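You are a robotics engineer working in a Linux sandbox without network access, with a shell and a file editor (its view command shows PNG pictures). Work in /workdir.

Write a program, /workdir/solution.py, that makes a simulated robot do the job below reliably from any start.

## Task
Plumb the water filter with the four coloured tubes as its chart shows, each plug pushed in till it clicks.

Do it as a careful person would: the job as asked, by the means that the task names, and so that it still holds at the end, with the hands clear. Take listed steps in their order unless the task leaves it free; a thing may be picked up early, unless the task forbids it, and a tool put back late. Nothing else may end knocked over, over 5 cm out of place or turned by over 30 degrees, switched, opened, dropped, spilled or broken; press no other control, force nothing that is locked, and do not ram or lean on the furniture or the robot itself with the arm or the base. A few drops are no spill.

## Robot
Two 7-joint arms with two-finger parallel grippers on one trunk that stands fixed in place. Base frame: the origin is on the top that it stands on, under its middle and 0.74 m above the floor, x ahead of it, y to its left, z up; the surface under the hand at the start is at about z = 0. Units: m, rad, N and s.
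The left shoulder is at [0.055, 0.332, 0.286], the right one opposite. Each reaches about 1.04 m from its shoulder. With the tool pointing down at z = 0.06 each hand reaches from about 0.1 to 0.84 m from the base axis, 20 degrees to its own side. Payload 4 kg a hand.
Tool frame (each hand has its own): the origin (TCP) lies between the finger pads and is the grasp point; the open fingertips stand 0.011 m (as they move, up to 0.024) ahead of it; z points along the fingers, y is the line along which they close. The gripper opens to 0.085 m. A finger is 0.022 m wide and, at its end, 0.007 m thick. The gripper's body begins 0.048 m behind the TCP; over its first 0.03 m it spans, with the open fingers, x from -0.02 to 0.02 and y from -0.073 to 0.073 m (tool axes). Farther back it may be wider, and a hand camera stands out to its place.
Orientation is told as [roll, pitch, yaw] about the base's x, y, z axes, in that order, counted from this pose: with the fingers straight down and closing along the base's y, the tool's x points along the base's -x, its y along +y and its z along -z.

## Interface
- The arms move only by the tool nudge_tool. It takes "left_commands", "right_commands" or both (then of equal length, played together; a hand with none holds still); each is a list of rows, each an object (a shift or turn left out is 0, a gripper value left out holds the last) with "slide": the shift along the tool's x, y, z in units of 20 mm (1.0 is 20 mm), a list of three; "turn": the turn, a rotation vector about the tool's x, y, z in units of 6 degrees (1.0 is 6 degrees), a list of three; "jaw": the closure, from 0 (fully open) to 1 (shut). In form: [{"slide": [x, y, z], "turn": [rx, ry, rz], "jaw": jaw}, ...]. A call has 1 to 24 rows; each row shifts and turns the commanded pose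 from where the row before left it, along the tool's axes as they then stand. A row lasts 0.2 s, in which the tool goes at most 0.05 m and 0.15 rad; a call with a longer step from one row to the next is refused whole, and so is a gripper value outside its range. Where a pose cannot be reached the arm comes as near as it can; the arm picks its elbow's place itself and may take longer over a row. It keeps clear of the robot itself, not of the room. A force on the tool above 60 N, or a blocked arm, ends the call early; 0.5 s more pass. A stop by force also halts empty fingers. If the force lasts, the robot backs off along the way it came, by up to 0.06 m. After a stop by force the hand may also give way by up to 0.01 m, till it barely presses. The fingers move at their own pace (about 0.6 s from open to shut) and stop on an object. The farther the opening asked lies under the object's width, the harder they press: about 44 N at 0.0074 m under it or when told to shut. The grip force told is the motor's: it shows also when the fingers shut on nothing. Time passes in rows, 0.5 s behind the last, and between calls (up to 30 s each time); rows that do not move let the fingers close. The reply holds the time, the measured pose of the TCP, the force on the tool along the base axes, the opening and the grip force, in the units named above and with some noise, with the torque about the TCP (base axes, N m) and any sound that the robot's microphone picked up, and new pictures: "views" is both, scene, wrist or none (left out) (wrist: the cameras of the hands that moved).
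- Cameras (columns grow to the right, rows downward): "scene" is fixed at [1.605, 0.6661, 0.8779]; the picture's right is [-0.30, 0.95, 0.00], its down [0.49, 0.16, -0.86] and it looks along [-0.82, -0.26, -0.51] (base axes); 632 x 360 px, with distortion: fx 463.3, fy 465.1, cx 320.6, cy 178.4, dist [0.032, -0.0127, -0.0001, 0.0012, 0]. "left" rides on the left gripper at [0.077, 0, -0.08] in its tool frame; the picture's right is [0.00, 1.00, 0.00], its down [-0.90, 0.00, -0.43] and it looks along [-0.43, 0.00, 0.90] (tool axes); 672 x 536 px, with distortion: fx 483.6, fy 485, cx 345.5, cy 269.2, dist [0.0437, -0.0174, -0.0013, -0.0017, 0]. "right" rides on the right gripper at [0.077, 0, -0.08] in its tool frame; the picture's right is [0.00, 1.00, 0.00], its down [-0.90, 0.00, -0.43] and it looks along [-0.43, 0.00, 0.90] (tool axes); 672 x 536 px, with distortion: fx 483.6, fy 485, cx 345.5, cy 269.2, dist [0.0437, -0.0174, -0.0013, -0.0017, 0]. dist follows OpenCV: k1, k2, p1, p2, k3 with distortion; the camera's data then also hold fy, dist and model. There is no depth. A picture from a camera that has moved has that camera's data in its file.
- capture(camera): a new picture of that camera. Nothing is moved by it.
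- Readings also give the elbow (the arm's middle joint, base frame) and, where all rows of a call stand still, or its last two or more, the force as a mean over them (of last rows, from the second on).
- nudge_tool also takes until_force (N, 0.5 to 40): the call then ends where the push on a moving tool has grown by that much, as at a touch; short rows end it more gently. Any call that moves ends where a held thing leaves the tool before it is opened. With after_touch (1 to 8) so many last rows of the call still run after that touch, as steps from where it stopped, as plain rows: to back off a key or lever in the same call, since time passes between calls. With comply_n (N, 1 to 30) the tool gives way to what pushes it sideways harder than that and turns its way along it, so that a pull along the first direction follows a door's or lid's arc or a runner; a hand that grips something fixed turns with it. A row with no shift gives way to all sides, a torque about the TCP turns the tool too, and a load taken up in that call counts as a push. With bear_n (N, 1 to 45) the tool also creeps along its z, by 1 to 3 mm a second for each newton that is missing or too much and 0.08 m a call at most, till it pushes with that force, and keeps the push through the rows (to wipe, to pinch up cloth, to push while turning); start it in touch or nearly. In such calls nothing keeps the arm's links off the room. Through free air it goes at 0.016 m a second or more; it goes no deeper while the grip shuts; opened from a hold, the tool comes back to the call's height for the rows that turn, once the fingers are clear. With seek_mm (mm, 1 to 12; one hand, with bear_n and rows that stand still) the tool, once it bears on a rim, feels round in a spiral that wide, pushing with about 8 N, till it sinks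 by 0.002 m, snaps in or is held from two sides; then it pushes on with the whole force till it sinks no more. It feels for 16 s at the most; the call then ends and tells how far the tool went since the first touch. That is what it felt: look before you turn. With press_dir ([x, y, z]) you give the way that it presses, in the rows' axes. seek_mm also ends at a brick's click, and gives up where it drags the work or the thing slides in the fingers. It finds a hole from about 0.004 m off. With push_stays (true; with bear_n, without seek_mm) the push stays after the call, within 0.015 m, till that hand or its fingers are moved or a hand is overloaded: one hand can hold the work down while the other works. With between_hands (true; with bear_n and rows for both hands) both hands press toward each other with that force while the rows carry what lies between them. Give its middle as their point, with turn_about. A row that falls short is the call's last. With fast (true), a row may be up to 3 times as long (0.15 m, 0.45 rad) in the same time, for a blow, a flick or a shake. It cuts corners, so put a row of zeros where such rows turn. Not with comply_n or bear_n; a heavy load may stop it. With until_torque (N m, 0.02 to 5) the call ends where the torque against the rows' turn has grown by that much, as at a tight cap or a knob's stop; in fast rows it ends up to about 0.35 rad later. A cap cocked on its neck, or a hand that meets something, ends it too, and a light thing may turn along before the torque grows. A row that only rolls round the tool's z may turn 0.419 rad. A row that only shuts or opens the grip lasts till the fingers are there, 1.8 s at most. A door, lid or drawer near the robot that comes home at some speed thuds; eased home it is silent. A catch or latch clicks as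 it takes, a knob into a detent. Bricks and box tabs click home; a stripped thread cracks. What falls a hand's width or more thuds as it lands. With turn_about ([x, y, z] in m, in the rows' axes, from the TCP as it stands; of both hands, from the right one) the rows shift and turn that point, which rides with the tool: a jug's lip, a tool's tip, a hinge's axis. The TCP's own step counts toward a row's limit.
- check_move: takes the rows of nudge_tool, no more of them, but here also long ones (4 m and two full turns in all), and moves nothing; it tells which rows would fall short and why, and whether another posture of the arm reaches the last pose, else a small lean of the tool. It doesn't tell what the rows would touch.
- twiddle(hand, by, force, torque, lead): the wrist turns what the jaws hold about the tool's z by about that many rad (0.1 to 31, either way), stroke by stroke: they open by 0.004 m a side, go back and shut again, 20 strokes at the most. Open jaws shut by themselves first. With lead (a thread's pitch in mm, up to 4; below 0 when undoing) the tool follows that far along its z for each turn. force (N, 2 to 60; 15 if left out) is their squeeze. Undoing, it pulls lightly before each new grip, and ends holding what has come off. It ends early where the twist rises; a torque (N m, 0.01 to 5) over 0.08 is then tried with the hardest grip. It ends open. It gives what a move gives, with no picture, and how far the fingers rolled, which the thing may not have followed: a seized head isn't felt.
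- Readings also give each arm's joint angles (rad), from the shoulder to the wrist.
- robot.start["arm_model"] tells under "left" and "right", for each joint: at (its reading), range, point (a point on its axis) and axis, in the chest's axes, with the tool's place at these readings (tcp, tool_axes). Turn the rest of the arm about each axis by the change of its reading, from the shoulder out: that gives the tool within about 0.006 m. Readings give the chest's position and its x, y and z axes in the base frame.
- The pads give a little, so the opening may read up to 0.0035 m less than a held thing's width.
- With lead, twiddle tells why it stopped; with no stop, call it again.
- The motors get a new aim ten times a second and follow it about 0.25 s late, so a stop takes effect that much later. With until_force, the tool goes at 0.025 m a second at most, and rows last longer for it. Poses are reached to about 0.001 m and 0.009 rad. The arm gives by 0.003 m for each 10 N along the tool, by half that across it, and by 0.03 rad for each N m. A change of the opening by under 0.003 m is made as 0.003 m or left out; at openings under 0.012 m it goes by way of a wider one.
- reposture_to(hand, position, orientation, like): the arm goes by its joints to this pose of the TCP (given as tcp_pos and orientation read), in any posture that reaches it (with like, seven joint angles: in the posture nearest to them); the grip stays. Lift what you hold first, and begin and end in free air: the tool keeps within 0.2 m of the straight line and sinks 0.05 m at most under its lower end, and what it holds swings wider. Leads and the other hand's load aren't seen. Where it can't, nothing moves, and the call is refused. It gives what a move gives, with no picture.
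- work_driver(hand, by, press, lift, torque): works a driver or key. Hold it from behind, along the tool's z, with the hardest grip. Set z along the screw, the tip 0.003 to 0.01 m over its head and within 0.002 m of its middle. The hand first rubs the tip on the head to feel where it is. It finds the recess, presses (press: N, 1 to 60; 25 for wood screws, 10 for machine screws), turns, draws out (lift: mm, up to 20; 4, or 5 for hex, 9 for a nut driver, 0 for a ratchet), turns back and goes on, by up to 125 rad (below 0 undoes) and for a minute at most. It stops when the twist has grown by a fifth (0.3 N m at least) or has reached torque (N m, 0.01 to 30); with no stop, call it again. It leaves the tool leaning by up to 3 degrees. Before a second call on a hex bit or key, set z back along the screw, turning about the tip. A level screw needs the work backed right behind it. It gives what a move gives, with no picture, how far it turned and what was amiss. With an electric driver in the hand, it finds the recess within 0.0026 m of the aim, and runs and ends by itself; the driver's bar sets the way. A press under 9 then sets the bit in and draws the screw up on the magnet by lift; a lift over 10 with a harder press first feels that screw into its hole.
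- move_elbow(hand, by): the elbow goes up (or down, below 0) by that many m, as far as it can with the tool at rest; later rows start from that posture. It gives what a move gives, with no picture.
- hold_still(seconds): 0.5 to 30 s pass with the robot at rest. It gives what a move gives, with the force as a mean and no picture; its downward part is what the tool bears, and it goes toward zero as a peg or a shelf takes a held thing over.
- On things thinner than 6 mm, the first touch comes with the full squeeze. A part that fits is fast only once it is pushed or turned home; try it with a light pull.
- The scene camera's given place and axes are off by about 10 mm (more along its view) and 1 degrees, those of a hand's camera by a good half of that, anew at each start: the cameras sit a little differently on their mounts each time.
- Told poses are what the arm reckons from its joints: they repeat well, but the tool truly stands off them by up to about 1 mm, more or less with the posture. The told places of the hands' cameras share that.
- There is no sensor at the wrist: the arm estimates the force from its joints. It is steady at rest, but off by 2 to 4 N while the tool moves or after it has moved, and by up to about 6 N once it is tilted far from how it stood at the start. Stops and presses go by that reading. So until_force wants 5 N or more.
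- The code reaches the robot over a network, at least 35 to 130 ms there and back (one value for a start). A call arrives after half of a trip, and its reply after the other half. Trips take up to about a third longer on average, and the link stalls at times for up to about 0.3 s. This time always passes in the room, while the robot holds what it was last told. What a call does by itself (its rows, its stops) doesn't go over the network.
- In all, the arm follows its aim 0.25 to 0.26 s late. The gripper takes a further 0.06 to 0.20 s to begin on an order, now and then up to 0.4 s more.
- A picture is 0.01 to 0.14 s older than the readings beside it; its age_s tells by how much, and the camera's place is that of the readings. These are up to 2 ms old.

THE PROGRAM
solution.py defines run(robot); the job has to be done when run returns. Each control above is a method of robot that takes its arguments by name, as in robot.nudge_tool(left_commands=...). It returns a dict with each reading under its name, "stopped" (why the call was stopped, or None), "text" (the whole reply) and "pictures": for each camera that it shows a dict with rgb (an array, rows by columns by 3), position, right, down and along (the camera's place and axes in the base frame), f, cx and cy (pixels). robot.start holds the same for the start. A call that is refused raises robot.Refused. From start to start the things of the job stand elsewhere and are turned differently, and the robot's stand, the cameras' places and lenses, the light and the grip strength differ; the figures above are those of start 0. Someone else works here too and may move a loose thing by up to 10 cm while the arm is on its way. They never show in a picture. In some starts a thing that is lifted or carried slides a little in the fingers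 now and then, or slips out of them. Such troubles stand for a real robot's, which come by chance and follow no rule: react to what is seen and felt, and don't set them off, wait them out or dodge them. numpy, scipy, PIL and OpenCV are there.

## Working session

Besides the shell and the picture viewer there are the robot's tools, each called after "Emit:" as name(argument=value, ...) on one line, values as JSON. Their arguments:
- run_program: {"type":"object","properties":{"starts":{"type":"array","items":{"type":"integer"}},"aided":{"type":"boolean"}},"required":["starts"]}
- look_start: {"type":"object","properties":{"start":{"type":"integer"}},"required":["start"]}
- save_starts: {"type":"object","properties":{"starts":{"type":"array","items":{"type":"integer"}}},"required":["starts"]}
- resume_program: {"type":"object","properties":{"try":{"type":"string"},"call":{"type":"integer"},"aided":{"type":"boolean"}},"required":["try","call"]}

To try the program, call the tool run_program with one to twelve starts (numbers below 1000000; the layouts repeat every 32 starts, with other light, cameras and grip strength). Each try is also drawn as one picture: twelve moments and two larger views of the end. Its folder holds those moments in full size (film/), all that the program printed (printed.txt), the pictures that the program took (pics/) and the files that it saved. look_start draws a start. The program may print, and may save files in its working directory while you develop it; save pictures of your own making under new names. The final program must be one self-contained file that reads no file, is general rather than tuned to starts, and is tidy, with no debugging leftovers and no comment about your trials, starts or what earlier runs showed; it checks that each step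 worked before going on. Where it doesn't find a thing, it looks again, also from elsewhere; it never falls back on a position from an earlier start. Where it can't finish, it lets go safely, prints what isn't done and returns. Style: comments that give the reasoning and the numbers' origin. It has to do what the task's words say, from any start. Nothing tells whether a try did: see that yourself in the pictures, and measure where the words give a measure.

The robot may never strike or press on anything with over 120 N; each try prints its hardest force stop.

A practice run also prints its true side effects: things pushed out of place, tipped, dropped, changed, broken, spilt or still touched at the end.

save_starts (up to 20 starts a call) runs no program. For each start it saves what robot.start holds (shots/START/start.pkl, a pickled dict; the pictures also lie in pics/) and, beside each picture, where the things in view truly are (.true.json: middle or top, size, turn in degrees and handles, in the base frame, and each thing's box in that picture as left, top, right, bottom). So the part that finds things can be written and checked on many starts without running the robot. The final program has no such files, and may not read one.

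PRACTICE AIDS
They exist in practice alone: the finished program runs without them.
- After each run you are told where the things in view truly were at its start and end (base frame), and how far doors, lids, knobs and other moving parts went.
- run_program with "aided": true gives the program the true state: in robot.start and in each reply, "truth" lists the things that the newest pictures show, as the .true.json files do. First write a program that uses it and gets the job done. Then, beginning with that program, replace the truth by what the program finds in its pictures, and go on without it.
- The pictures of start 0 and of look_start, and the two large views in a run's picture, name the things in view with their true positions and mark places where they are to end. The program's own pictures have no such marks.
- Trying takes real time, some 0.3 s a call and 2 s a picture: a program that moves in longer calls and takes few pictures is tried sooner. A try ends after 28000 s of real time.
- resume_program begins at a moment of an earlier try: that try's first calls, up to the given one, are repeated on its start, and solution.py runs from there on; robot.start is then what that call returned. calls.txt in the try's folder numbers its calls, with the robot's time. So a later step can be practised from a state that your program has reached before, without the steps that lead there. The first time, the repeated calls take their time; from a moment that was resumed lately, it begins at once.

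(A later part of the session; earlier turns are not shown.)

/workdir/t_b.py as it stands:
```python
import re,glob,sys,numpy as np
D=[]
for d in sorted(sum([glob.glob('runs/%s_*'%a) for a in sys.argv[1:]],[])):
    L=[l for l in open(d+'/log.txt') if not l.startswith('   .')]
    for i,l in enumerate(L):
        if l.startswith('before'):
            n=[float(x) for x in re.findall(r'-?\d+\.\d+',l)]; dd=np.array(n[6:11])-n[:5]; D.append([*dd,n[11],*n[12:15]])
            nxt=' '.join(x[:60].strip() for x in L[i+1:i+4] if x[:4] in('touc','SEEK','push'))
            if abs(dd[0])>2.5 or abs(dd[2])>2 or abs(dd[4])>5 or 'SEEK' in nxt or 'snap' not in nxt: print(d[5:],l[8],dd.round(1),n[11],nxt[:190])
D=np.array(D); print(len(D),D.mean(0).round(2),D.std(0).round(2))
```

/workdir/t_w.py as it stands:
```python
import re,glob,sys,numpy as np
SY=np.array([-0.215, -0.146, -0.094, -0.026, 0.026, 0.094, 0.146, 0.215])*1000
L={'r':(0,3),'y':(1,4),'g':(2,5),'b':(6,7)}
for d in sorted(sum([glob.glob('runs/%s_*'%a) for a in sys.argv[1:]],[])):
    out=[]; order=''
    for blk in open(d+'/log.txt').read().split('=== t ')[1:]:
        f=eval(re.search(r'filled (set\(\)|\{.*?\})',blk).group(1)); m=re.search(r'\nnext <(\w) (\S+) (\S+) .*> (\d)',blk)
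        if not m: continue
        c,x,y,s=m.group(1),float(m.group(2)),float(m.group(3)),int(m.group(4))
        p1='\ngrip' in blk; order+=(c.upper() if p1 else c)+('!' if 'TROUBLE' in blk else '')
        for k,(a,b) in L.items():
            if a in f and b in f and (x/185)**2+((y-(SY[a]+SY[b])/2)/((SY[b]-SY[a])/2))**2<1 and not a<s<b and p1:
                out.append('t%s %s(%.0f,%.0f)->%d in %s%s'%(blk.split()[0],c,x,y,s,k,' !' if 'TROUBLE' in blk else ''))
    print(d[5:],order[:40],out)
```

```bash
cd /workdir && cat src/g_*.py; cat brief.sh
```

```text
# ---------------------------------------------------------------- taking hold

TILT = 20                 # keeps the hand off the canisters and the spout while a level plug goes in
PLUG_SIZE, TUBE_SIZE = 0.016, 0.006
TRAVEL = 0.07             # fingertips at this height pass over the plugs that are in
ROLLS = (0, 7, -7, 14, -14, 21, -21)


def raised(pose, height):
    """The pose moved straight up or down till the fingertips are at this height."""
    return pose[0] + (height - pose[0][2] - FINGERTIP * pose[1][2, 2]) * Z, pose[1]


def drawn_back(pose):
    """The pose drawn back along the fingers till their tips are at travelling height, by 4 cm at least."""
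    far = (raised(pose, TRAVEL)[0][2] - pose[0][2]) / -pose[1][2, 2]
    return pose[0] - max(far, 0.04) * pose[1][:, 2], pose[1]


class Grip:
    """A way to take a plug or a tube from above, with the fingers 8 mm wider than it. Their tips reach
    past its axis by sink, or as far as keeps their corners 1 mm off the table. They stay behind its
    middle by back: 2 mm keep them off the face when a plug is home. The cost says how much a plainer
    grip is preferred, in metres of gap."""

    def __init__(self, thing, size=PLUG_SIZE, tilt=TILT, roll=0.0, aside=0.0, back=0.002, sink=0.006, flip=False):
        self.thing, self.size, self.opening, self.lean = thing, size, size + 0.008, (tilt, roll, flip)
        level = axes_along(thing.axes[:, 0])
        axes = level @ hand_axes(tilt, roll, 0 if flip else 180)
        middle = thing.middle - back * level[:, 0] + aside * axes[:, 1]
        corner = 0.011 * abs(axes[2, 0]) + (self.opening / 2 + 0.007) * abs(axes[2, 1])
        drop = min(sink, middle[2] - corner - 0.001)
        self.sink, self.lowest = drop / -axes[2, 2], middle[2] - drop - corner
        self.bite = drop + 0.007 * abs(axes[2, 0])        # the lower end of tilted pads reaches deeper
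        self.pose = middle + (self.sink - FINGERTIP) * axes[:, 2], axes
        self.cost = 0.00005 * abs(roll) + 0.3 * abs(aside) + 0.2 * abs(back) - 0.2 * self.bite - 0.6 * min(self.bite, 0.003)

    def gap(self, points, own):
        """The least room that the fingers have on their way down, leaving out a few stray points. A finger
        is 7 mm thick at its end and 12 mm a little higher; only the thing's own colour may lie between them."""
        x, y, z = ((points - self.pose[0]) @ self.pose[1]).T
        x, y = np.abs(x), np.abs(y) - self.opening / 2
        outer = 0.007 + np.clip(0.4 * (FINGERTIP - z), 0, 0.005)
        gaps = np.max([x - 0.011, y - outer, z - FINGERTIP, np.where(own, -y, -1.0)], axis=0)
        if self.lowest > TUBE_SIZE - 0.0005:
            # The tips pass over tubes on the table, though the cloud shows these up to 12 mm high.
            gaps = gaps[points[:, 2] > 0.012]
        corners = self.pose[0] + [(a, b, FINGERTIP) for a in (-0.011, 0.011) for b in (-0.02, 0.02)] @ self.pose[1].T
        return min(np.sort(np.r_[gaps, np.ones(6)])[5], corners[:, 0].min() + 0.002)


def plug_grips(plug):
    """Grips that can take a plug into its socket."""
    grips = [Grip(plug, PLUG_SIZE, TILT, roll, aside, back, sink) for roll in ROLLS
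             for aside in (0.0, 0.0015, -0.0015) for back in (0.002, 0.005) for sink in (0.006, 0.002, -0.0016)]
    return [grip for grip in grips if grip.bite > 0.0004]


def handles(arm, scene, plug):
    """Grips that can move a plug: on itself or on its tube, the nearer the better, from either side.
    For far ones the hand has to lean along the face, toward the shoulder."""
    def leans(thing):
        inward = np.sign(arm.joint_points[1, 1] - thing.middle[1]) * axes_along(thing.axes[:, 0])[1, :2] * (-1, 1)
        return [(sign * tilt, sign * roll, sign < 0) for sign in (1, -1)
                for tilt, roll in ((0, 0), (18, 0), (-18, 0), (0, 12), (0, -12), *np.outer((18, 26, 34, 42), inward).round())]

    grips = [Grip(plug, PLUG_SIZE, tilt, roll, 0.0, back, sink, flip) for tilt, roll, flip in leans(plug)
             for back in (0.0, 0.007, -0.007) for sink in (0.004, 0.001) if plug.match > 0.8]
    for number, place in enumerate(scene.trace(plug)[:40]):
        place.middle[2] = max(place.middle[2] - 0.004, TUBE_SIZE / 2)      # the cloud is fat on top
        for tilt, roll, flip in leans(place):
            grips.append(Grip(place, TUBE_SIZE, tilt, roll, back=0.0, flip=flip))
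            grips[-1].cost += 0.0005 + 0.00015 * number + 0.00004 * abs(tilt)
    for grip in grips:
        grip.cost += 0.001 * (grip.pose[1][0, 0] < 0.2)
    return [grip for grip in grips if grip.bite > -0.0012]


def best_grip(arm, scene, grips):
    """The grip within the arm's reach that has the best gap (3 mm is plenty) for its cost, and that gap."""
    rated = []
    for thing, group in itertools.groupby(grips, lambda grip: grip.thing):
        near = np.linalg.norm(scene.points[:, :2] - thing.middle[:2], axis=1) < 0.06
        points, last = scene.points[near], scene.views[-1]
        # A point that the latest view shows in the thing's colour is part of it or lies under it.
        own = (scene.colours[near] == thing.colour) | (last.sample(last.tints[0], points)[:, thing.colour] > 0.5)
        rated += [(grip, grip.gap(points, own)) for grip in group if arm.may_reach(grip.pose)]

    def worth_of(grip, gap):
        return min(gap, 0.003, 3 * gap) - grip.cost

    best, best_worth, rooms = (None, -1.0), -1.0, {}
    for grip, gap in sorted(rated, key=lambda r: -worth_of(*r)):
        if worth_of(grip, gap) < best_worth or len(rooms) > 150:
            break
        if (grip.thing, grip.lean) not in rooms:
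            rooms[grip.thing, grip.lean] = arm.room_at(grip.pose, drawn_back(grip.pose))
        room = rooms[grip.thing, grip.lean]
        worth = worth_of(grip, gap) - 0.2 * max(0.0, 0.015 - room)
        if room > 0.003 and worth > best_worth:
            best, best_worth = (grip, gap), worth
    return best


def hover(arm, grip):
    """Goes over a grip with the fingers ready, and gives the view from there."""
    arm.open_to(grip.opening)
    arm.move(drawn_back(grip.pose), [grip.pose])
    return arm.look()


def take(arm, grip):
    """Goes down to a grip and shuts the fingers, unless they have landed on something."""
    if abs(arm.width - grip.opening) > 0.003:
        arm.open_to(grip.opening)
    arm.move(drawn_back(grip.pose), [grip.pose])
    if arm.rehearse(arm.joints, [grip.pose]) < -0.005:
        raise Trouble("no clear way for the arm")
    arm.slide(grip.pose, 0.005, until_force=8)
    short = (grip.pose[0] - arm.pose[0]) @ grip.pose[1][:, 2]
    log("down short %.1f" % (1000 * short), arm.force)
    if short > max(grip.sink, 0.0) + 0.002:
        raise Trouble("the fingers landed on something")
    arm.open_to(0.0)
    log("width", arm.width)
    if not -0.003 < arm.width - grip.size < 0.0013:
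        raise Trouble("the fingers missed")
    arm.holding = True


def let_go(arm):
    """Opens the fingers and draws them back. A bent tube springs round and would wedge in a narrow opening."""
    arm.open_to(0.034 if arm.holding else min(arm.width + 0.008, FULL_OPENING))
    arm.holding = False
    arm.prepare([drawn_back(arm.aim)])
    arm.slide(drawn_back(arm.aim), 0.015)


def set_down(arm):
    """Lowers what is held till it rests, clear of the face, and takes the fingers out from among the tubes."""
    if arm.holding:
        arm.slide((arm.aim[0] + max(0.0, 0.08 - arm.aim[0][0]) * X, arm.aim[1]), 0.005, until_force=8)
        arm.slide(raised(arm.aim, 0.009), 0.005, until_force=6)
    if arm.holding or arm.aim[0][2] < raised(arm.aim, TRAVEL - 0.005)[0][2]:
        let_go(arm)


# ---------------------------------------------------------------- freeing a plug

def free_place(arm, scene, plug, grip, rest, margin):
    """Where to take a grip so that the plug comes to lie in the open, within reach and toward the face:
    the hand's pose, and whether the fingers can get there along the table. rest is the place that the
    tube's spring draws the plug to, or None."""
    handle = grip.thing.middle
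    riding = cKDTree([p[:2] for p in (plug.at(TIP * X), plug.middle, *(place.middle for place in scene.trace(plug)[:22]))])
    stays = (scene.colours != plug.colour) | (riding.query(scene.points[:, :2])[0] > 0.018)
    others = cKDTree(np.vstack([np.unique(scene.points[stays, :2], axis=0), (9.0, 9.0)]))

    def clearance(points):
        return np.minimum(others.query(points[..., :2])[0], points[..., 0] + 0.02).min(axis=-1)

    def over(values, limit):
        return np.maximum(values - limit, 0.0)

    def less(vectors, length):
        return vectors * np.maximum(0, 1 - length / (np.linalg.norm(vectors, axis=1, keepdims=True) + 1e-6))

    def way_is_free(start, ways, width):
        """Whether a thing can slide these ways without coming closer to a tube than it is."""
        least = clearance(start + ways[:, None] * np.linspace(0.1, 1, 19)[:, None])
        return least > min(width / 2 + 0.009, clearance(start[None]) - 0.003)

    shifts = np.mgrid[-0.14:0.141:0.01, -0.2:0.201:0.01, 0:1].reshape(3, -1).T
    hand_slides = way_is_free(handle, shifts, grip.size)
    hand_cost = np.linalg.norm(shifts, axis=1) + 8 * over(0.022, clearance((handle + shifts)[:, None]))
    # The plug follows a pull in full, but across the tube it lags: by 45 mm at 150 mm from the grip,
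    # and like a beam's end with the cube of that length. Let go, the tube takes back some 15 mm.
    lever = plug.middle - handle
    lag, along = 0.045 * (np.linalg.norm(lever) / 0.15) ** 3, plug.axes[:, 0]
    options = []
    for angle in np.radians(np.arange(-45, 46, 15)):
        moved = shifts + turn(angle * Z) @ lever - lever
        pulled = np.outer(moved @ along, along)
        moved = less(pulled + less(moved - pulled, lag), 0.015)
        middle, yaw = plug.middle + moved, plug.yaw + angle / 2
        body = middle[:, None] + np.outer((-0.02, 0.0, 0.02), turn(angle / 2 * Z) @ along)
        slides = hand_slides & way_is_free(plug.middle, moved, PLUG_SIZE)
        wrist = middle + hand_axes(TILT, 0, np.degrees(yaw)) @ (HAND_BALLS[0, :3] - FINGERTIP * Z)
        astray = (np.linalg.norm(middle[:, :2] - np.clip(middle[:, :2], (0.05, -0.24), (0.2, 0.15)), axis=1)
                  + over(np.linalg.norm(wrist - arm.joint_points[1], axis=1), 0.69) / 2)
        cost = (hand_cost + 0.04 * ~slides + 0.04 * abs(angle) + 0.1 * over(abs(yaw), 0.9) + 4 * astray
                + 8 * over(margin, clearance(body)) + 8 * over(0.02, np.linalg.norm(moved, axis=1) + 0.02 * abs(angle)))
        if rest is not None:
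            # Friction holds a plug little farther out than where it has been dragged to.
            strain = np.linalg.norm(middle - rest, axis=1) + 0.06 * abs(yaw)
            cost += 2 * over(strain, max(0.12, np.linalg.norm(plug.middle - rest) + 0.06 * abs(plug.yaw) - 0.01))
        options += [(cost[n], angle, n, slides[n], middle[n]) for n in np.argsort(cost)[:12]]
    for cost, angle, n, slides, middle in sorted(options):
        spin = turn(angle * Z)
        pose = handle + shifts[n] + spin @ (grip.pose[0] - handle), spin @ grip.pose[1]
        if arm.room_at(pose, drawn_back(pose)) > 0.005:
            log("free place", 1000 * shifts[n], round(np.degrees(angle)), "cost %.3f" % cost, slides, "to", 1000 * middle)
            return pose, slides
    raise Trouble("no free place for the plug")


def free_plug(arm, scene, plug, rest, margin):
    """Brings a plug that the fingers cannot get at into the open."""
    grip, gap = best_grip(arm, scene, handles(arm, scene, plug))
    if grip is not None:
        scene.add(hover(arm, grip))
        grip, gap = best_grip(arm, scene, handles(arm, scene, plug))
    if grip is None or gap < -0.004:
        raise Trouble("no room for the fingers on the tube")
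    log("handle", grip.thing, grip.size, grip.lean, "sink %.1f gap %.1f" % (1000 * grip.sink, 1000 * gap))
    goal, along_table = free_place(arm, scene, plug, grip, rest, margin)
    take(arm, grip)
    for pose in grip.pose, goal:
        arm.move((pose[0] + 0.003 * Z, pose[1]) if along_table else raised(pose, TRAVEL - 0.01), step=0.01, until_force=9)
    arm.slide((goal[0] + 0.001 * Z, goal[1]), 0.005, until_force=6)
    let_go(arm)


# ---------------------------------------------------------------- plugging in

STAND_OFF = 0.015         # from here the camera sees past the stem to its socket
DEPTH = TIP - HOME        # how deep the stem is in once it has clicked
# How the hand rocks a plug that jams under the push, as (metres lower, degrees of pitch).
# The tilted pads push a little above the axis, so it mostly wants its body lower.
ROCKING = [(0.001, 0), (0.004, 1), (0.006, 3), (0.0, 0), (-0.003, -3)]


class Held:
    """A plug in the hand, kept in the tool's axes."""

    def __init__(self, plug, pose):
        self.colour = plug.colour
        self.middle, self.axes = pose[1].T @ (plug.middle - pose[0]), pose[1].T @ plug.axes

    def plug(self, pose):
        return Plug(self.colour, pose[0] + pose[1] @ self.middle, pose[1] @ self.axes)

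    def pose_for(self, tip, roll):
        """The hand's pose that points the plug at the face with its tip at a place."""
        axes = hand_axes(TILT, roll)
        axes = Rotation.align_vectors([-X], [axes @ self.axes[:, 0]])[0].as_matrix() @ axes
        return tip - axes @ (self.middle + TIP * self.axes[:, 0]), axes


def take_plug(arm, grip):
    take(arm, grip)
    # The pads centre the plug and turn it till two flats lie against them.
    held = Held(grip.thing, arm.pose)
    along = unit(held.axes[:, 0] * (1, 0, 1))
    held.middle, held.axes = held.middle * (1, 0, 1), np.c_[along, Y, np.cross(along, Y)]
    return held


def over_socket(home):
    return raised((home[0] + 0.045 * X, home[1]), TRAVEL)


def socket_roll(arm, held, socket):
    """The least roll of the hand at which the arm has good room at a socket, else the roomiest."""
    rooms = {}
    for roll in (*ROLLS, 30, -30):
        home = held.pose_for(SOCKETS[socket] - DEPTH * X, roll)
        rooms[roll] = arm.room_at(home, over_socket(home))
        if rooms[roll] > 0.012:
            break
    if max(rooms.values()) < 0.002:
        raise Trouble("the socket is out of reach")
    return max(rooms, key=rooms.get)


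def push_home(arm, mouth):
    """Pushes the plug, whose stem is in its socket, till it clicks; tells whether it did. The arm and
    the pads give about 1 mm for each 1.5 N."""
    position, axes = arm.pose[0], arm.aim[1]
    ahead = 0.0
    arm.heard.clear()

    def push(lower, pitch):
        nonlocal ahead
        ahead = min(ahead + np.clip((24 - arm.force[0]) / 1500, -0.002, 0.004), 0.042)
        spin = turn(np.radians(pitch) * Y)
        stopped = arm.slide((mouth + spin @ (position - mouth) - ahead * X - lower * Z, spin @ axes), 0.004)
        return stopped or any("snap" in sound for sound in arm.heard)

    ended = False
    while not ended and arm.force[0] < 19 and ahead < 0.04:
        ended = push(*ROCKING[0])
    for rock in ROCKING[1:]:
        ended = ended or push(*rock)
    log("push", arm.heard, "ahead %.1f" % (1000 * ahead), arm.force)
    arm.slide(arm.pose, 0.005)
    return any("snap" in sound for sound in arm.heard)


def find_hole(arm, held, socket, roll):
    """Looks at the plug in the hand and at its socket, and moves the stem in till it bears. Gives the
    socket's mouth as the arm reckons it, or None if the stem is not in."""
    view = arm.look()
    seen = fit_edges(view, held.plug(arm.pose), np.array([0.0025, 0.0008, 0.002]), np.array([0.02, 0.08, 0.02]))
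    mouth = SOCKETS[socket] + socket_shift(view)
    log("before", held.plug(arm.pose), "seen", seen, "shift", 1000 * (mouth - SOCKETS[socket]))
    held = Held(seen, arm.pose)

    def depth():
        return mouth[0] - held.plug(arm.pose).at(TIP * X)[0]

    arm.slide(held.pose_for(mouth + 0.005 * X, roll), 0.004, until_force=7)
    arm.slide(held.pose_for(mouth - 0.013 * X, roll), 0.003, until_force=7)
    log("touch", "depth %.1f" % (1000 * depth()), 1000 * (held.plug(arm.pose).at(TIP * X) - mouth), arm.force)
    if depth() < 0.004:
        tip = held.middle + TIP * held.axes[:, 0]
        stopped = arm.play([{}, {}], bear_n=10, seek_mm=4, press_dir=(arm.aim[1].T @ -X).tolist(), turn_about=tip.tolist())
        arm.aim = arm.pose
        log("SEEK", "depth %.1f" % (1000 * depth()), 1000 * (held.plug(arm.pose).at(TIP * X) - mouth), stopped)
    return mouth if depth() > 0.004 else None


def plug_in(arm, grip, socket, woven):
    """Takes a plug to its socket and pushes it in; tells whether it clicked. woven says that its tube
    runs under a loop that the plug has to be lifted out of."""
    roll = socket_roll(arm, Held(grip.thing, Grip(grip.thing).pose), socket)
    held = take_plug(arm, grip)
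    before, home = (held.pose_for(SOCKETS[socket] + out * X, roll) for out in (STAND_OFF, -DEPTH))
    # A tube that snags must not be torn from its plug, nor pull another plug out, which takes over 10 N.
    arm.move(drawn_back(arm.aim), step=0.01, until_force=9)
    above = over_socket(home)
    if woven:
        # The loop rises with the tube and would catch on the fingers, but near the face it is held down.
        arm.move((above[0] + (arm.aim[0][1] - above[0][1]) * Y, above[1]), [above], 0.01, until_force=9)
    arm.move(above, [before, home], 0.015, until_force=9)
    for _ in range(2):
        arm.move(before, [home], 0.01, until_force=9)
        log("carried", "roll", roll, arm.force, arm.width)
        if arm.width < 0.0145:
            raise Trouble("the plug slipped out of the fingers")
        mouth = find_hole(arm, held, socket, roll)
        if mouth is not None:
            clicked = push_home(arm, mouth)
            let_go(arm)
            # A fresh grip takes the strain off a plug that has jammed.
            return clicked or press_home(arm, held.colour, socket)
        arm.slide((arm.aim[0] + 0.008 * X, arm.aim[1]), 0.004)
    raise Trouble("the stem did not find its socket")


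def stands_out(view, colour, socket):
    """The plug in a socket as a near view shows it, and how far it stands out from home."""
    shift = socket_shift(view)
    guess = plug_at_socket(colour, socket, 0.003)
    guess.middle += shift
    plug = fit_plug([view], guess, np.array([0.005, 0.0007, 0.0004]), np.array([0.3, 0.02, 0.02]))
    log("seated", plug, 1000 * shift)
    return plug, plug.middle[0] - shift[0] - HOME


def press_home(arm, colour, socket):
    """Sees to a plug that is in its socket but perhaps not home: one that has not clicked stands out
    by 4 mm or more. Tells whether it is home."""
    plug = plug_at_socket(colour, socket, 0.003)
    roll = socket_roll(arm, Held(plug, Grip(plug).pose), socket)
    plug, out = stands_out(hover(arm, Grip(plug, roll=roll)), colour, socket)
    if plug.match < 0.8:
        raise Trouble("the plug is not in its socket")
    if out < 0.002:
        return True
    take_plug(arm, Grip(plug, roll=roll))
    clicked = push_home(arm, plug.at((HOME + out) * X))
    let_go(arm)
    return clicked
#!/bin/bash
# brief.sh rundir-tag [pattern to drop]
grep -v '^   \.' $(ls -d runs/*$1 | tail -1)/log.txt | grep -Ev "^(rims|CAL|overview|  loose|width|carried|closer|  rank|${2:-zzz})" | sed 's/np.int64//g' | cut -c1-${W:-170}
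```

Emit:
run_program(starts=[92,64,65,67,68,69,73,76])

```text
start 92: the program ran to its end; ended at 643 s after 427 calls; force stops 0; side effects: none; picture: runs/021_start92/film.png
truly, at the start (base frame, m): red tube middle [0.755, 0.437, 0.004]; red tube plug middle [0.635, 0.423, 0.008], turned 78.0 degrees; red tube plug middle [0.653, 0.492, 0.008], turned 83.0 degrees; yellow tube middle [0.549, 0.253, 0.004]; yellow tube plug middle [0.429, 0.239, 0.008], turned 78.0 degrees; yellow tube plug middle [0.449, 0.316, 0.008], turned 79.0 degrees; green tube middle [0.847, 0.56, 0.007]; green tube plug middle [0.744, 0.609, 0.008], turned -104.0 degrees; green tube plug middle [0.771, 0.628, 0.01], turned -146.0 degrees; blue tube middle [0.667, 0.274, 0.006]; blue tube plug middle [0.564, 0.321, 0.008], turned 44.0 degrees; blue tube plug middle [0.6, 0.376, 0.008], turned 50.0 degrees
truly, at the end (base frame, m): red tube middle [0.529, 0.331, 0.033]; red tube plug middle [0.375, 0.315, 0.04], turned 46.0 degrees; red tube plug middle [0.508, 0.448, 0.04], turned 45.0 degrees; yellow tube middle [0.57, 0.367, 0.033]; yellow tube plug middle [0.423, 0.363, 0.04], turned 46.0 degrees; yellow tube plug middle [0.545, 0.485, 0.04], turned 45.0 degrees; green tube middle [0.585, 0.393, 0.041]; green tube plug middle [0.46, 0.4, 0.04], turned -134.0 degrees; green tube plug middle [0.592, 0.532, 0.04], turned -137.0 degrees; blue tube middle [0.733, 0.516, 0.023]; blue tube plug middle [0.629, 0.569, 0.04], turned 44.0 degrees; blue tube plug middle [0.678, 0.618, 0.04], turned 44.0 degrees
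All eight plugs are home.

start 64: the program ran to its end; ended at 498 s after 340 calls; force stops 0; side effects: none; picture: runs/021_start64/film.png
truly, at the start (base frame, m): red tube middle [0.749, 0.393, 0.004]; red tube plug middle [0.63, 0.399, 0.008], turned 68.0 degrees; red tube plug middle [0.66, 0.473, 0.008], turned 68.0 degrees; yellow tube middle [0.542, 0.228, 0.004]; yellow tube plug middle [0.423, 0.246, 0.008], turned 61.0 degrees; yellow tube plug middle [0.462, 0.317, 0.008], turned 61.0 degrees; green tube middle [0.835, 0.465, 0.004]; green tube plug middle [0.721, 0.501, 0.008], turned 53.0 degrees; green tube plug middle [0.77, 0.565, 0.008], turned 53.0 degrees; blue tube middle [0.654, 0.282, 0.004]; blue tube plug middle [0.538, 0.31, 0.008], turned 57.0 degrees; blue tube plug middle [0.582, 0.377, 0.008], turned 57.0 degrees
truly, at the end (base frame, m): red tube middle [0.514, 0.307, 0.022]; red tube plug middle [0.374, 0.314, 0.04], turned 45.0 degrees; red tube plug middle [0.508, 0.448, 0.04], turned 45.0 degrees; yellow tube middle [0.559, 0.349, 0.024]; yellow tube plug middle [0.423, 0.363, 0.04], turned 45.0 degrees; yellow tube plug middle [0.545, 0.485, 0.04], turned 44.0 degrees; green tube middle [0.6, 0.391, 0.026]; green tube plug middle [0.46, 0.4, 0.04], turned 45.0 degrees; green tube plug middle [0.593, 0.533, 0.04], turned 44.0 degrees; blue tube middle [0.733, 0.516, 0.023]; blue tube plug middle [0.629, 0.569, 0.04], turned 44.0 degrees; blue tube plug middle [0.678, 0.618, 0.04], turned 45.0 degrees
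All eight plugs are home.

start 65: the program ran to its end; ended at 646 s after 435 calls; force stops 0; side effects: none; picture: runs/021_start65/film.png
truly, at the start (base frame, m): red tube middle [0.652, 0.287, 0.004]; red tube plug middle [0.557, 0.363, 0.008], turned 34.0 degrees; red tube plug middle [0.631, 0.404, 0.008], turned 29.0 degrees; yellow tube middle [0.501, 0.205, 0.004]; yellow tube plug middle [0.39, 0.249, 0.008], turned 49.0 degrees; yellow tube plug middle [0.443, 0.309, 0.008], turned 49.0 degrees; green tube middle [0.756, 0.376, 0.004]; green tube plug middle [0.656, 0.443, 0.008], turned 36.0 degrees; green tube plug middle [0.721, 0.491, 0.008], turned 36.0 degrees; blue tube middle [0.626, 0.309, 0.009]; blue tube plug middle [0.506, 0.306, 0.008], turned 69.0 degrees; blue tube plug middle [0.538, 0.397, 0.008], turned 64.0 degrees
truly, at the end (base frame, m): red tube middle [0.515, 0.307, 0.025]; red tube plug middle [0.375, 0.314, 0.04], turned 45.0 degrees; red tube plug middle [0.508, 0.448, 0.04], turned 44.0 degrees; yellow tube middle [0.559, 0.349, 0.022]; yellow tube plug middle [0.423, 0.363, 0.04], turned 45.0 degrees; yellow tube plug middle [0.545, 0.485, 0.04], turned 45.0 degrees; green tube middle [0.6, 0.391, 0.028]; green tube plug middle [0.46, 0.4, 0.04], turned 45.0 degrees; green tube plug middle [0.593, 0.533, 0.04], turned 44.0 degrees; blue tube middle [0.731, 0.514, 0.023]; blue tube plug middle [0.63, 0.569, 0.04], turned 44.0 degrees; blue tube plug middle [0.678, 0.618, 0.04], turned 44.0 degrees
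All eight plugs are home.

start 67: the program ran to its end; ended at 500 s after 348 calls; force stops 0; side effects: none; picture: runs/021_start67/film.png
truly, at the start (base frame, m): red tube middle [0.674, 0.358, 0.004]; red tube plug middle [0.596, 0.449, 0.008], turned 21.0 degrees; red tube plug middle [0.671, 0.478, 0.008], turned 21.0 degrees; yellow tube middle [0.654, 0.226, 0.004]; yellow tube plug middle [0.539, 0.257, 0.008], turned 55.0 degrees; yellow tube plug middle [0.584, 0.323, 0.008], turned 55.0 degrees; green tube middle [0.788, 0.475, 0.004]; green tube plug middle [0.684, 0.535, 0.008], turned 41.0 degrees; green tube plug middle [0.745, 0.587, 0.008], turned 41.0 degrees; blue tube middle [0.584, 0.267, 0.008]; blue tube plug middle [0.48, 0.323, 0.008], turned 39.0 degrees; blue tube plug middle [0.542, 0.374, 0.008], turned 40.0 degrees
truly, at the end (base frame, m): red tube middle [0.515, 0.307, 0.026]; red tube plug middle [0.375, 0.314, 0.04], turned 46.0 degrees; red tube plug middle [0.508, 0.448, 0.04], turned 44.0 degrees; yellow tube middle [0.559, 0.349, 0.022]; yellow tube plug middle [0.423, 0.363, 0.04], turned 45.0 degrees; yellow tube plug middle [0.545, 0.485, 0.04], turned 45.0 degrees; green tube middle [0.6, 0.391, 0.028]; green tube plug middle [0.46, 0.4, 0.04], turned 45.0 degrees; green tube plug middle [0.593, 0.533, 0.04], turned 45.0 degrees; blue tube middle [0.734, 0.521, 0.029]; blue tube plug middle [0.63, 0.569, 0.04], turned 45.0 degrees; blue tube plug middle [0.678, 0.618, 0.04], turned 45.0 degrees
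All eight plugs are home.

start 68: the program ran to its end; ended at 552 s after 377 calls; force stops 0; side effects: none; picture: runs/021_start68/film.png
truly, at the start (base frame, m): red tube middle [0.706, 0.415, 0.004]; red tube plug middle [0.595, 0.457, 0.008], turned 50.0 degrees; red tube plug middle [0.646, 0.518, 0.008], turned 50.0 degrees; yellow tube middle [0.542, 0.214, 0.004]; yellow tube plug middle [0.426, 0.244, 0.008], turned 56.0 degrees; yellow tube plug middle [0.471, 0.31, 0.008], turned 56.0 degrees; green tube middle [0.792, 0.508, 0.004]; green tube plug middle [0.683, 0.557, 0.008], turned 46.0 degrees; green tube plug middle [0.738, 0.615, 0.008], turned 46.0 degrees; blue tube middle [0.643, 0.307, 0.004]; blue tube plug middle [0.525, 0.331, 0.008], turned 59.0 degrees; blue tube plug middle [0.566, 0.4, 0.008], turned 59.0 degrees
truly, at the end (base frame, m): red tube middle [0.514, 0.308, 0.022]; red tube plug middle [0.374, 0.314, 0.04], turned 45.0 degrees; red tube plug middle [0.508, 0.448, 0.04], turned 45.0 degrees; yellow tube middle [0.559, 0.349, 0.024]; yellow tube plug middle [0.423, 0.363, 0.04], turned 45.0 degrees; yellow tube plug middle [0.545, 0.485, 0.04], turned 45.0 degrees; green tube middle [0.601, 0.393, 0.026]; green tube plug middle [0.46, 0.4, 0.04], turned 45.0 degrees; green tube plug middle [0.593, 0.533, 0.04], turned 45.0 degrees; blue tube middle [0.733, 0.516, 0.023]; blue tube plug middle [0.63, 0.569, 0.04], turned 44.0 degrees; blue tube plug middle [0.678, 0.618, 0.04], turned 45.0 degrees
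All eight plugs are home.

start 69: the program ran to its end; ended at 455 s after 313 calls; force stops 0; side effects: none; picture: runs/021_start69/film.png
truly, at the start (base frame, m): red tube middle [0.725, 0.348, 0.004]; red tube plug middle [0.618, 0.401, 0.008], turned 44.0 degrees; red tube plug middle [0.675, 0.457, 0.008], turned 45.0 degrees; yellow tube middle [0.563, 0.141, 0.004]; yellow tube plug middle [0.46, 0.201, 0.008], turned 40.0 degrees; yellow tube plug middle [0.521, 0.252, 0.008], turned 40.0 degrees; green tube middle [0.837, 0.378, 0.004]; green tube plug middle [0.717, 0.388, 0.008], turned 66.0 degrees; green tube plug middle [0.752, 0.465, 0.008], turned 64.0 degrees; blue tube middle [0.574, 0.274, 0.004]; blue tube plug middle [0.493, 0.365, 0.008], turned 19.0 degrees; blue tube plug middle [0.569, 0.392, 0.008], turned 19.0 degrees
truly, at the end (base frame, m): red tube middle [0.522, 0.316, 0.022]; red tube plug middle [0.375, 0.314, 0.04], turned 45.0 degrees; red tube plug middle [0.508, 0.448, 0.04], turned 45.0 degrees; yellow tube middle [0.543, 0.338, 0.024]; yellow tube plug middle [0.423, 0.363, 0.04], turned 45.0 degrees; yellow tube plug middle [0.545, 0.484, 0.04], turned 44.0 degrees; green tube middle [0.6, 0.392, 0.026]; green tube plug middle [0.46, 0.4, 0.04], turned 45.0 degrees; green tube plug middle [0.593, 0.533, 0.04], turned 45.0 degrees; blue tube middle [0.737, 0.52, 0.023]; blue tube plug middle [0.63, 0.569, 0.04], turned 45.0 degrees; blue tube plug middle [0.679, 0.618, 0.04], turned 44.0 degrees
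All eight plugs are home.

start 73: the program ran to its end; ended at 576 s after 387 calls; force stops 0; side effects: none; picture: runs/021_start73/film.png
truly, at the start (base frame, m): red tube middle [0.714, 0.396, 0.004]; red tube plug middle [0.6, 0.431, 0.008], turned 54.0 degrees; red tube plug middle [0.648, 0.495, 0.008], turned 54.0 degrees; yellow tube middle [0.499, 0.162, 0.004]; yellow tube plug middle [0.392, 0.216, 0.008], turned 43.0 degrees; yellow tube plug middle [0.45, 0.271, 0.008], turned 43.0 degrees; green tube middle [0.822, 0.459, 0.004]; green tube plug middle [0.718, 0.52, 0.008], turned 40.0 degrees; green tube plug middle [0.78, 0.571, 0.008], turned 40.0 degrees; blue tube middle [0.589, 0.303, 0.004]; blue tube plug middle [0.477, 0.343, 0.008], turned 51.0 degrees; blue tube plug middle [0.528, 0.405, 0.008], turned 51.0 degrees
truly, at the end (base frame, m): red tube middle [0.514, 0.307, 0.022]; red tube plug middle [0.374, 0.314, 0.04], turned 45.0 degrees; red tube plug middle [0.508, 0.448, 0.04], turned 45.0 degrees; yellow tube middle [0.559, 0.349, 0.023]; yellow tube plug middle [0.423, 0.363, 0.04], turned 45.0 degrees; yellow tube plug middle [0.545, 0.485, 0.04], turned 44.0 degrees; green tube middle [0.6, 0.392, 0.026]; green tube plug middle [0.46, 0.4, 0.04], turned 45.0 degrees; green tube plug middle [0.593, 0.533, 0.04], turned 45.0 degrees; blue tube middle [0.733, 0.516, 0.023]; blue tube plug middle [0.63, 0.569, 0.04], turned 44.0 degrees; blue tube plug middle [0.678, 0.618, 0.04], turned 45.0 degrees
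All eight plugs are home.

start 76: the program ran to its end; ended at 602 s after 389 calls; force stops 0; side effects: none; picture: runs/021_start76/film.png
truly, at the start (base frame, m): red tube middle [0.431, -0.695, 0.004]; red tube plug middle [0.448, -0.577, 0.008], turned -27.0 degrees; red tube plug middle [0.519, -0.614, 0.008], turned -27.0 degrees; yellow tube middle [0.193, -0.512, 0.004]; yellow tube plug middle [0.254, -0.409, 0.008], turned -50.0 degrees; yellow tube plug middle [0.305, -0.47, 0.008], turned -50.0 degrees; green tube middle [0.5, -0.779, 0.004]; green tube plug middle [0.561, -0.676, 0.008], turned -50.0 degrees; green tube plug middle [0.612, -0.737, 0.008], turned -50.0 degrees; blue tube middle [0.338, -0.548, 0.004]; blue tube plug middle [0.368, -0.433, 0.008], turned -35.0 degrees; blue tube plug middle [0.434, -0.478, 0.008], turned -35.0 degrees
truly, at the end (base frame, m): red tube middle [0.343, -0.479, 0.022]; red tube plug middle [0.35, -0.339, 0.04], turned -45.0 degrees; red tube plug middle [0.483, -0.473, 0.04], turned -46.0 degrees; yellow tube middle [0.384, -0.524, 0.024]; yellow tube plug middle [0.398, -0.388, 0.04], turned -45.0 degrees; yellow tube plug middle [0.52, -0.509, 0.04], turned -46.0 degrees; green tube middle [0.427, -0.565, 0.027]; green tube plug middle [0.435, -0.425, 0.04], turned -45.0 degrees; green tube plug middle [0.568, -0.558, 0.04], turned -45.0 degrees; blue tube middle [0.551, -0.697, 0.023]; blue tube plug middle [0.605, -0.594, 0.04], turned -45.0 degrees; blue tube plug middle [0.654, -0.643, 0.04], turned -45.0 degrees
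All eight plugs are home.
```

View /workdir/runs/021_start92/film.png

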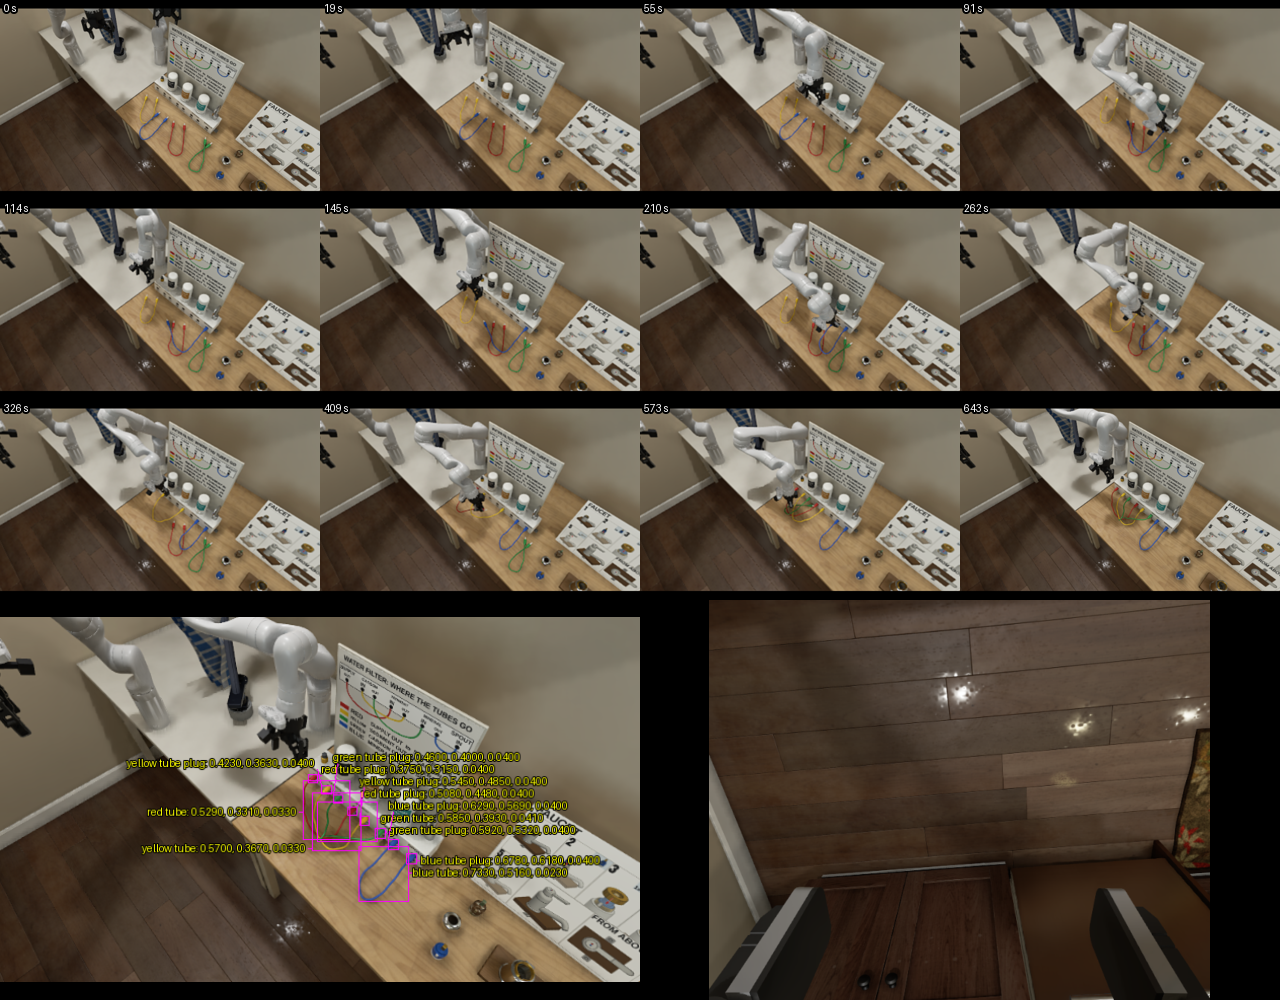

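```bash
cd /workdir; python t_w.py 021; python t_b.py 021; grep -h -E 'TROUBLE|STOP' runs/021_*/log.txt | grep -v 'rows.*until_force.*STOP.*touch' | cut -c1-220 | head -30; grep -h -o 'heard.*' runs/021_*/log.txt | cut -c1-80 | sed 's/[0-9.]*//g' | sort | uniq -c
```

```text
021_start64 BBYYRRgGG []
021_start65 B!B!b!BBYYr!r!rRRGgG ['t478.2 r(44,-103)->0 in y']
021_start67 BBRRyYYgGG []
021_start68 BBYYRRgGG!gG ['t438.6 g(107,172)->5 in b !']
021_start69 BBYYRRGG []
021_start73 BBYYG!rRRgGG ['t273.6 g(110,173)->2 in b !']
021_start76 BBYYRRGgG ['t447.2 g(100,172)->2 in b']
021_start92 BbbBYYRRgGggG ['t591.5 g(27,-62)->5 in r', 't591.5 g(27,-62)->5 in y']
021_start64 r [-2.8 -0.1 -1.1  0.2  2.6] 0.99 touch depth 6.8 [-6.84, 0.01, -0.91] [3.89, 0.35, -0.7] push ['heard: snap'] ahead 22.3 [17.46, -3.47, 3.9]
021_start64 g [-0.8 -0.1 -0.8  0.2  6. ] 1.01 touch depth 11.0 [-11.02, -0.03, -0.91] [5.87, -0.35, -4.1] push ['heard: snap'] ahead 16.8 [15.41, -0.57, 6.1]
021_start65 b [ 1.5 -0.2  2.5 -0.7 -7.2] 0.82 touch depth 10.1 [-10.1, 0.05, 0.46] [5.37, -1.0, -0.8] push ['heard: snap'] ahead 21.5 [16.83, -1.02, 2.5]
021_start67 b [-2.8 -0.4 -1.5  0.4  3.5] 0.95 touch depth 10.6 [-10.58, -0.41, -0.78] [3.75, 1.35, -3.2] push ['heard: snap'] ahead 22.3 [17.39, 0.72, 3.7]
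021_start67 g [-1.7  0.  -1.4  0.2  5.3] 0.95 touch depth 9.7 [-9.69, 0.18, -0.73] [-3.25, -0.57, -1.0] push ['heard: snap'] ahead 21.2 [16.55, -0.7, 6.4]
021_start68 g [-2.9  0.5 -1.5  0.6  0.4] 0.89 touch depth 4.2 [-4.23, 0.19, -0.36] [0.28, 1.13, -0.6] push ['heard: snap'] ahead 26.2 [13.93, 0.63, 4.7]
021_start73 b [-1.2 -0.3 -0.7  1.4  4.1] 0.87 touch depth 3.0 [-3.03, -0.18, -0.36] [0.92, -2.76, 0.5] SEEK depth 13.0 [-12.97, -0.01, -0.38] stopped in row 2 (lef push ['heard: snap'] ahead 22.1 [17.89, -2.89, 6.3]
021_start73 g [-1.7 -0.2 -0.6  0.3  5.3] 0.9 touch depth 11.3 [-11.35, -0.05, 0.14] [3.25, -1.41, 0.0] push ['heard: snap'] ahead 16.8 [15.42, -2.25, 5.6]
021_start73 g [-1.6 -0.2 -0.5 -0.4  5.2] 0.9 touch depth 10.4 [-10.4, 0.26, -0.59] [-2.54, -4.39, -1.1] push ['heard: snap'] ahead 23.6 [17.32, -1.05, 2.3]
021_start76 y [ 2.7 -0.6  0.8  0.3  0. ] 0.87 touch depth 0.6 [-0.6, -0.12, 0.66] [0.28, 1.41, 2.0] SEEK depth 10.3 [-10.28, -0.43, 0.52] stopped in row 2 (righ push ['heard: snap'] ahead 12.6 [17.46, -1.79, 12.1]
021_start76 r [-1.8 -0.1 -0.6  0.3  0.4] 0.9 touch depth 1.2 [-1.17, 0.26, -0.14] [2.83, 0.56, -0.4] SEEK depth 10.3 [-10.3, 0.33, -2.06] stopped in row 2 (right push ['heard: snap'] ahead 18.4 [16.4, -2.28, -2.0]
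021_start76 g [-3.  -0.6 -1.3  0.2  3.1] 0.97 touch depth 11.4 [-11.42, -0.08, -1.03] [5.38, 0.98, -0.1] push ['heard: snap'] ahead 16.0 [14.14, -2.7, 5.0]
021_start92 r [-1.5  0.1 -1.4  0.4  5.4] 0.97 touch depth 3.8 [-3.76, 0.05, -0.43] [-1.56, -0.99, -1.1] SEEK depth 13.1 [-13.13, 0.21, -0.72] stopped in row 2 (left push ['heard: snap'] ahead 12.7 [13.22, -3.17, 8.3]
64 [-0.99 -0.11 -0.42  0.18  1.14  0.92 -0.05  0.02  0.01] [1.05 0.32 0.75 0.61 2.22 0.06 0.13 0.24 0.16]
   . 50 t83 rows6until_force p [29.7, 208.2, 57.6] off [3.5, 0.5, -0.6] [0.0, -0.5, -0.0] F [-2.5, 0.4, -1.4] w 0.0157 q [0.24, 1.31, 1.22, 1.06, -0.76, 1.09, 1.33] room 0.023 STOP stopped in row 6 (left hand): the force
   . 85 t137 rows7until_force p [31.5, 143.9, 55.6] off [6.6, 0.2, -0.4] [0.1, 0.1, -0.2] F [3.6, 1.1, -1.8] w 0.0165 q [0.21, 1.26, 1.14, 1.04, -0.71, 1.3, 1.41] room 0.028 STOP stopped in row 7 (left hand): the force o
   . 120 t191 rows6until_force p [29.5, 25.9, 59.2] off [3.8, -0.2, -0.5] [0.1, -0.1, -0.1] F [-0.5, -0.4, -1.4] w 0.0157 q [0.27, 1.01, 0.77, 1.36, -0.36, 1.16, 1.24] room 0.035 STOP stopped in row 6 (left hand): the fo
   . 189 t290 rows6until_force p [32.8, -215.2, 60.2] off [6.0, -0.1, -0.6] [0.1, -0.4, -0.1] F [3.9, 0.4, -0.7] w 0.0157 q [0.29, 0.62, 0.07, 1.99, 0.16, 0.78, 0.44] room 0.033 STOP stopped in row 6 (left hand): the for
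   . 226 t342 rows7until_force p [34.1, -25.9, 58.8] off [7.1, 0.3, -0.9] [0.1, 0.0, 0.3] F [2.3, 0.4, -1.5] w 0.0159 q [0.48, 1.05, 1.01, 1.51, -0.57, 1.17, 1.36] room 0.040 STOP stopped in row 6 (left hand): the force 
   . 318 t476 rows6until_force p [34.0, 93.5, 58.9] off [7.8, -0.0, -0.8] [0.0, -0.1, 0.2] F [1.8, 1.4, -3.5] w 0.0159 q [0.3, 1.4, 1.5, 1.09, -1.04, 1.58, 1.59] room 0.039 STOP stopped in row 6 (left hand): the force on
   . 43 t64 rows14until_force p [79.0, -34.4, 36.2] off [1.8, 1.9, 8.9] [0.0, -0.1, 0.2] F [-0.8, -0.6, 2.2] w 0.0241 q [0.48, 1.23, 1.16, 1.32, -0.8, 1.44, 1.08] room 0.061 STOP stopped in row 14 (left hand): the force 
TROUBLE the fingers landed on something
   . 62 t94 rows14until_force p [77.0, -30.8, 34.5] off [0.1, 1.4, 5.1] [-0.0, -0.0, -0.0] F [-1.5, 0.6, 2.9] w 0.0235 q [0.37, 1.22, 1.07, 1.23, -0.78, 1.52, 1.11] room 0.058 STOP stopped in row 14 (left hand): the forc
TROUBLE the fingers landed on something
   . 81 t123 rows14until_force p [66.7, -37.2, 31.8] off [-0.9, 1.3, 5.9] [0.1, -0.0, 0.1] F [0.6, -0.1, 2.1] w 0.0245 q [0.44, 0.98, 1.01, 1.77, -1.04, 0.99, 1.48] room 0.017 STOP stopped in row 14 (left hand): the forc
   . 85 t127 rows1until_force p [67.4, -37.9, 32.9] off [-0.2, 0.6, 4.0] [-0.3, -0.1, 0.1] F [-0.7, 2.1, 2.6] w 0.0163 q [0.43, 0.97, 1.0, 1.77, -1.03, 0.99, 1.47] room 0.020 STOP stopped in row 1 (left hand): the force 
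TROUBLE stopped in row 1 (left hand): the force on the tool changed by as much as was asked; the commanded pose now lies on the row's line, as far along as the tool got
   . 180 t283 rows6until_force p [29.2, 26.2, 59.3] off [3.1, -0.2, -1.0] [0.1, 0.0, -0.0] F [-1.8, 0.4, -2.1] w 0.0156 q [0.29, 1.03, 0.82, 1.36, -0.41, 1.17, 1.27] room 0.034 STOP stopped in row 6 (left hand): the forc
TROUBLE the plug has moved
TROUBLE the plug has moved
   . 300 t458 rows6until_force p [30.1, -26.0, 62.0] off [3.1, -0.5, -0.6] [0.0, -0.1, 0.0] F [-0.8, -0.2, -0.1] w 0.016 q [0.59, 1.4, 1.61, 1.54, -1.08, 1.56, 1.73] room 0.034 STOP stopped in row 6 (left hand): the forc
   . 414 t626 rows7until_force p [31.3, 94.0, 58.7] off [6.8, 0.0, -0.6] [0.1, 0.3, 0.1] F [0.5, -0.6, -1.2] w 0.016 q [0.3, 1.43, 1.55, 1.09, -1.09, 1.62, 1.59] room 0.037 STOP stopped in row 7 (left hand): the force on
   . 120 t195 rows7until_force p [29.2, -215.1, 58.7] off [3.8, 0.1, -0.3] [-0.1, -0.0, 0.0] F [-2.1, 2.0, 0.0] w 0.0157 q [1.01, 1.07, 1.31, 1.98, -0.82, 1.18, 1.46] room 0.034 STOP stopped in row 7 (left hand): the for
   . 209 t318 rows7until_force p [29.2, 25.7, 58.5] off [3.7, -0.4, -0.6] [0.0, 0.2, 0.0] F [-3.3, -0.9, -0.5] w 0.0157 q [0.47, 1.39, 1.53, 1.36, -1.04, 1.54, 1.66] room 0.036 STOP stopped in row 7 (left hand): the forc
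   . 296 t442 rows7until_force p [27.0, -94.3, 59.6] off [3.3, 0.1, -0.7] [0.1, -0.1, -0.1] F [-3.3, -0.6, -1.0] w 0.0157 q [0.74, 1.29, 1.53, 1.79, -1.05, 1.41, 1.78] room 0.024 STOP stopped in row 7 (left hand): the fo
   . 123 t192 rows6until_force p [28.5, 26.2, 58.9] off [4.3, 0.4, 0.0] [-0.3, 0.2, 0.1] F [-2.7, -0.7, 1.2] w 0.0156 q [0.46, 1.32, 1.42, 1.36, -0.95, 1.46, 1.62] room 0.035 STOP stopped in row 6 (left hand): the force 
   . 154 t237 rows7until_force p [32.1, -146.2, 58.3] off [6.8, -0.1, -0.5] [-0.1, 0.1, -0.2] F [1.6, 0.6, -1.4] w 0.0161 q [0.83, 1.1, 1.26, 1.83, -0.78, 1.2, 1.48] room 0.039 STOP stopped in row 7 (left hand): the forc
   . 187 t291 rows6until_force p [37.8, -214.8, 59.5] off [8.7, -0.0, -0.3] [-0.2, 0.0, -0.3] F [-1.4, 3.1, -2.7] w 0.0156 q [1.06, 1.31, 1.57, 1.96, -0.99, 1.45, 1.64] room 0.043 STOP stopped in row 5 (left hand): the f
   . 277 t420 rows6until_force p [29.5, -94.0, 60.4] off [3.5, 0.2, -0.8] [0.2, 0.0, 0.1] F [-1.6, -0.6, 1.4] w 0.0163 q [0.76, 1.33, 1.55, 1.74, -1.02, 1.44, 1.74] room 0.033 STOP stopped in row 6 (left hand): the force
TROUBLE no clear way for the arm
   . 355 t532 rows6until_force p [35.6, 93.7, 60.3] off [8.7, 0.1, -0.2] [-0.0, -0.2, -0.1] F [0.3, 1.1, -0.6] w 0.0161 q [0.29, 1.35, 1.41, 1.09, -0.96, 1.54, 1.56] room 0.041 STOP stopped in row 6 (left hand): the forc
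   . 86 t136 rows7until_force p [29.2, 144.1, 56.9] off [4.9, -0.3, -0.3] [-0.1, -0.1, -0.1] F [-1.6, -2.3, -0.1] w 0.016 q [0.23, 1.3, 1.25, 1.03, -0.83, 1.35, 1.44] room 0.025 STOP stopped in row 7 (left hand): the for
   . 121 t191 rows7until_force p [29.1, 25.6, 60.3] off [4.9, -0.4, -0.4] [0.0, -0.1, -0.3] F [-1.4, -1.8, -1.8] w 0.0156 q [0.45, 1.26, 1.38, 1.41, -0.96, 1.4, 1.66] room 0.028 STOP stopped in row 7 (left hand): the for
   . 216 t332 rows6until_force p [28.6, -26.0, 60.6] off [4.3, 0.1, -0.7] [-0.2, -0.1, -0.0] F [-1.6, -2.1, 1.1] w 0.0156 q [0.56, 1.21, 1.33, 1.55, -0.88, 1.33, 1.61] room 0.031 STOP stopped in row 6 (left hand): the fo
     64 heard: snap 
     10 heard: snap'] ahead  [, , -]
     19 heard: snap'] ahead  [, , ]
      3 heard: snap'] ahead  [, -, -]
     32 heard: snap'] ahead  [, -, ]
```

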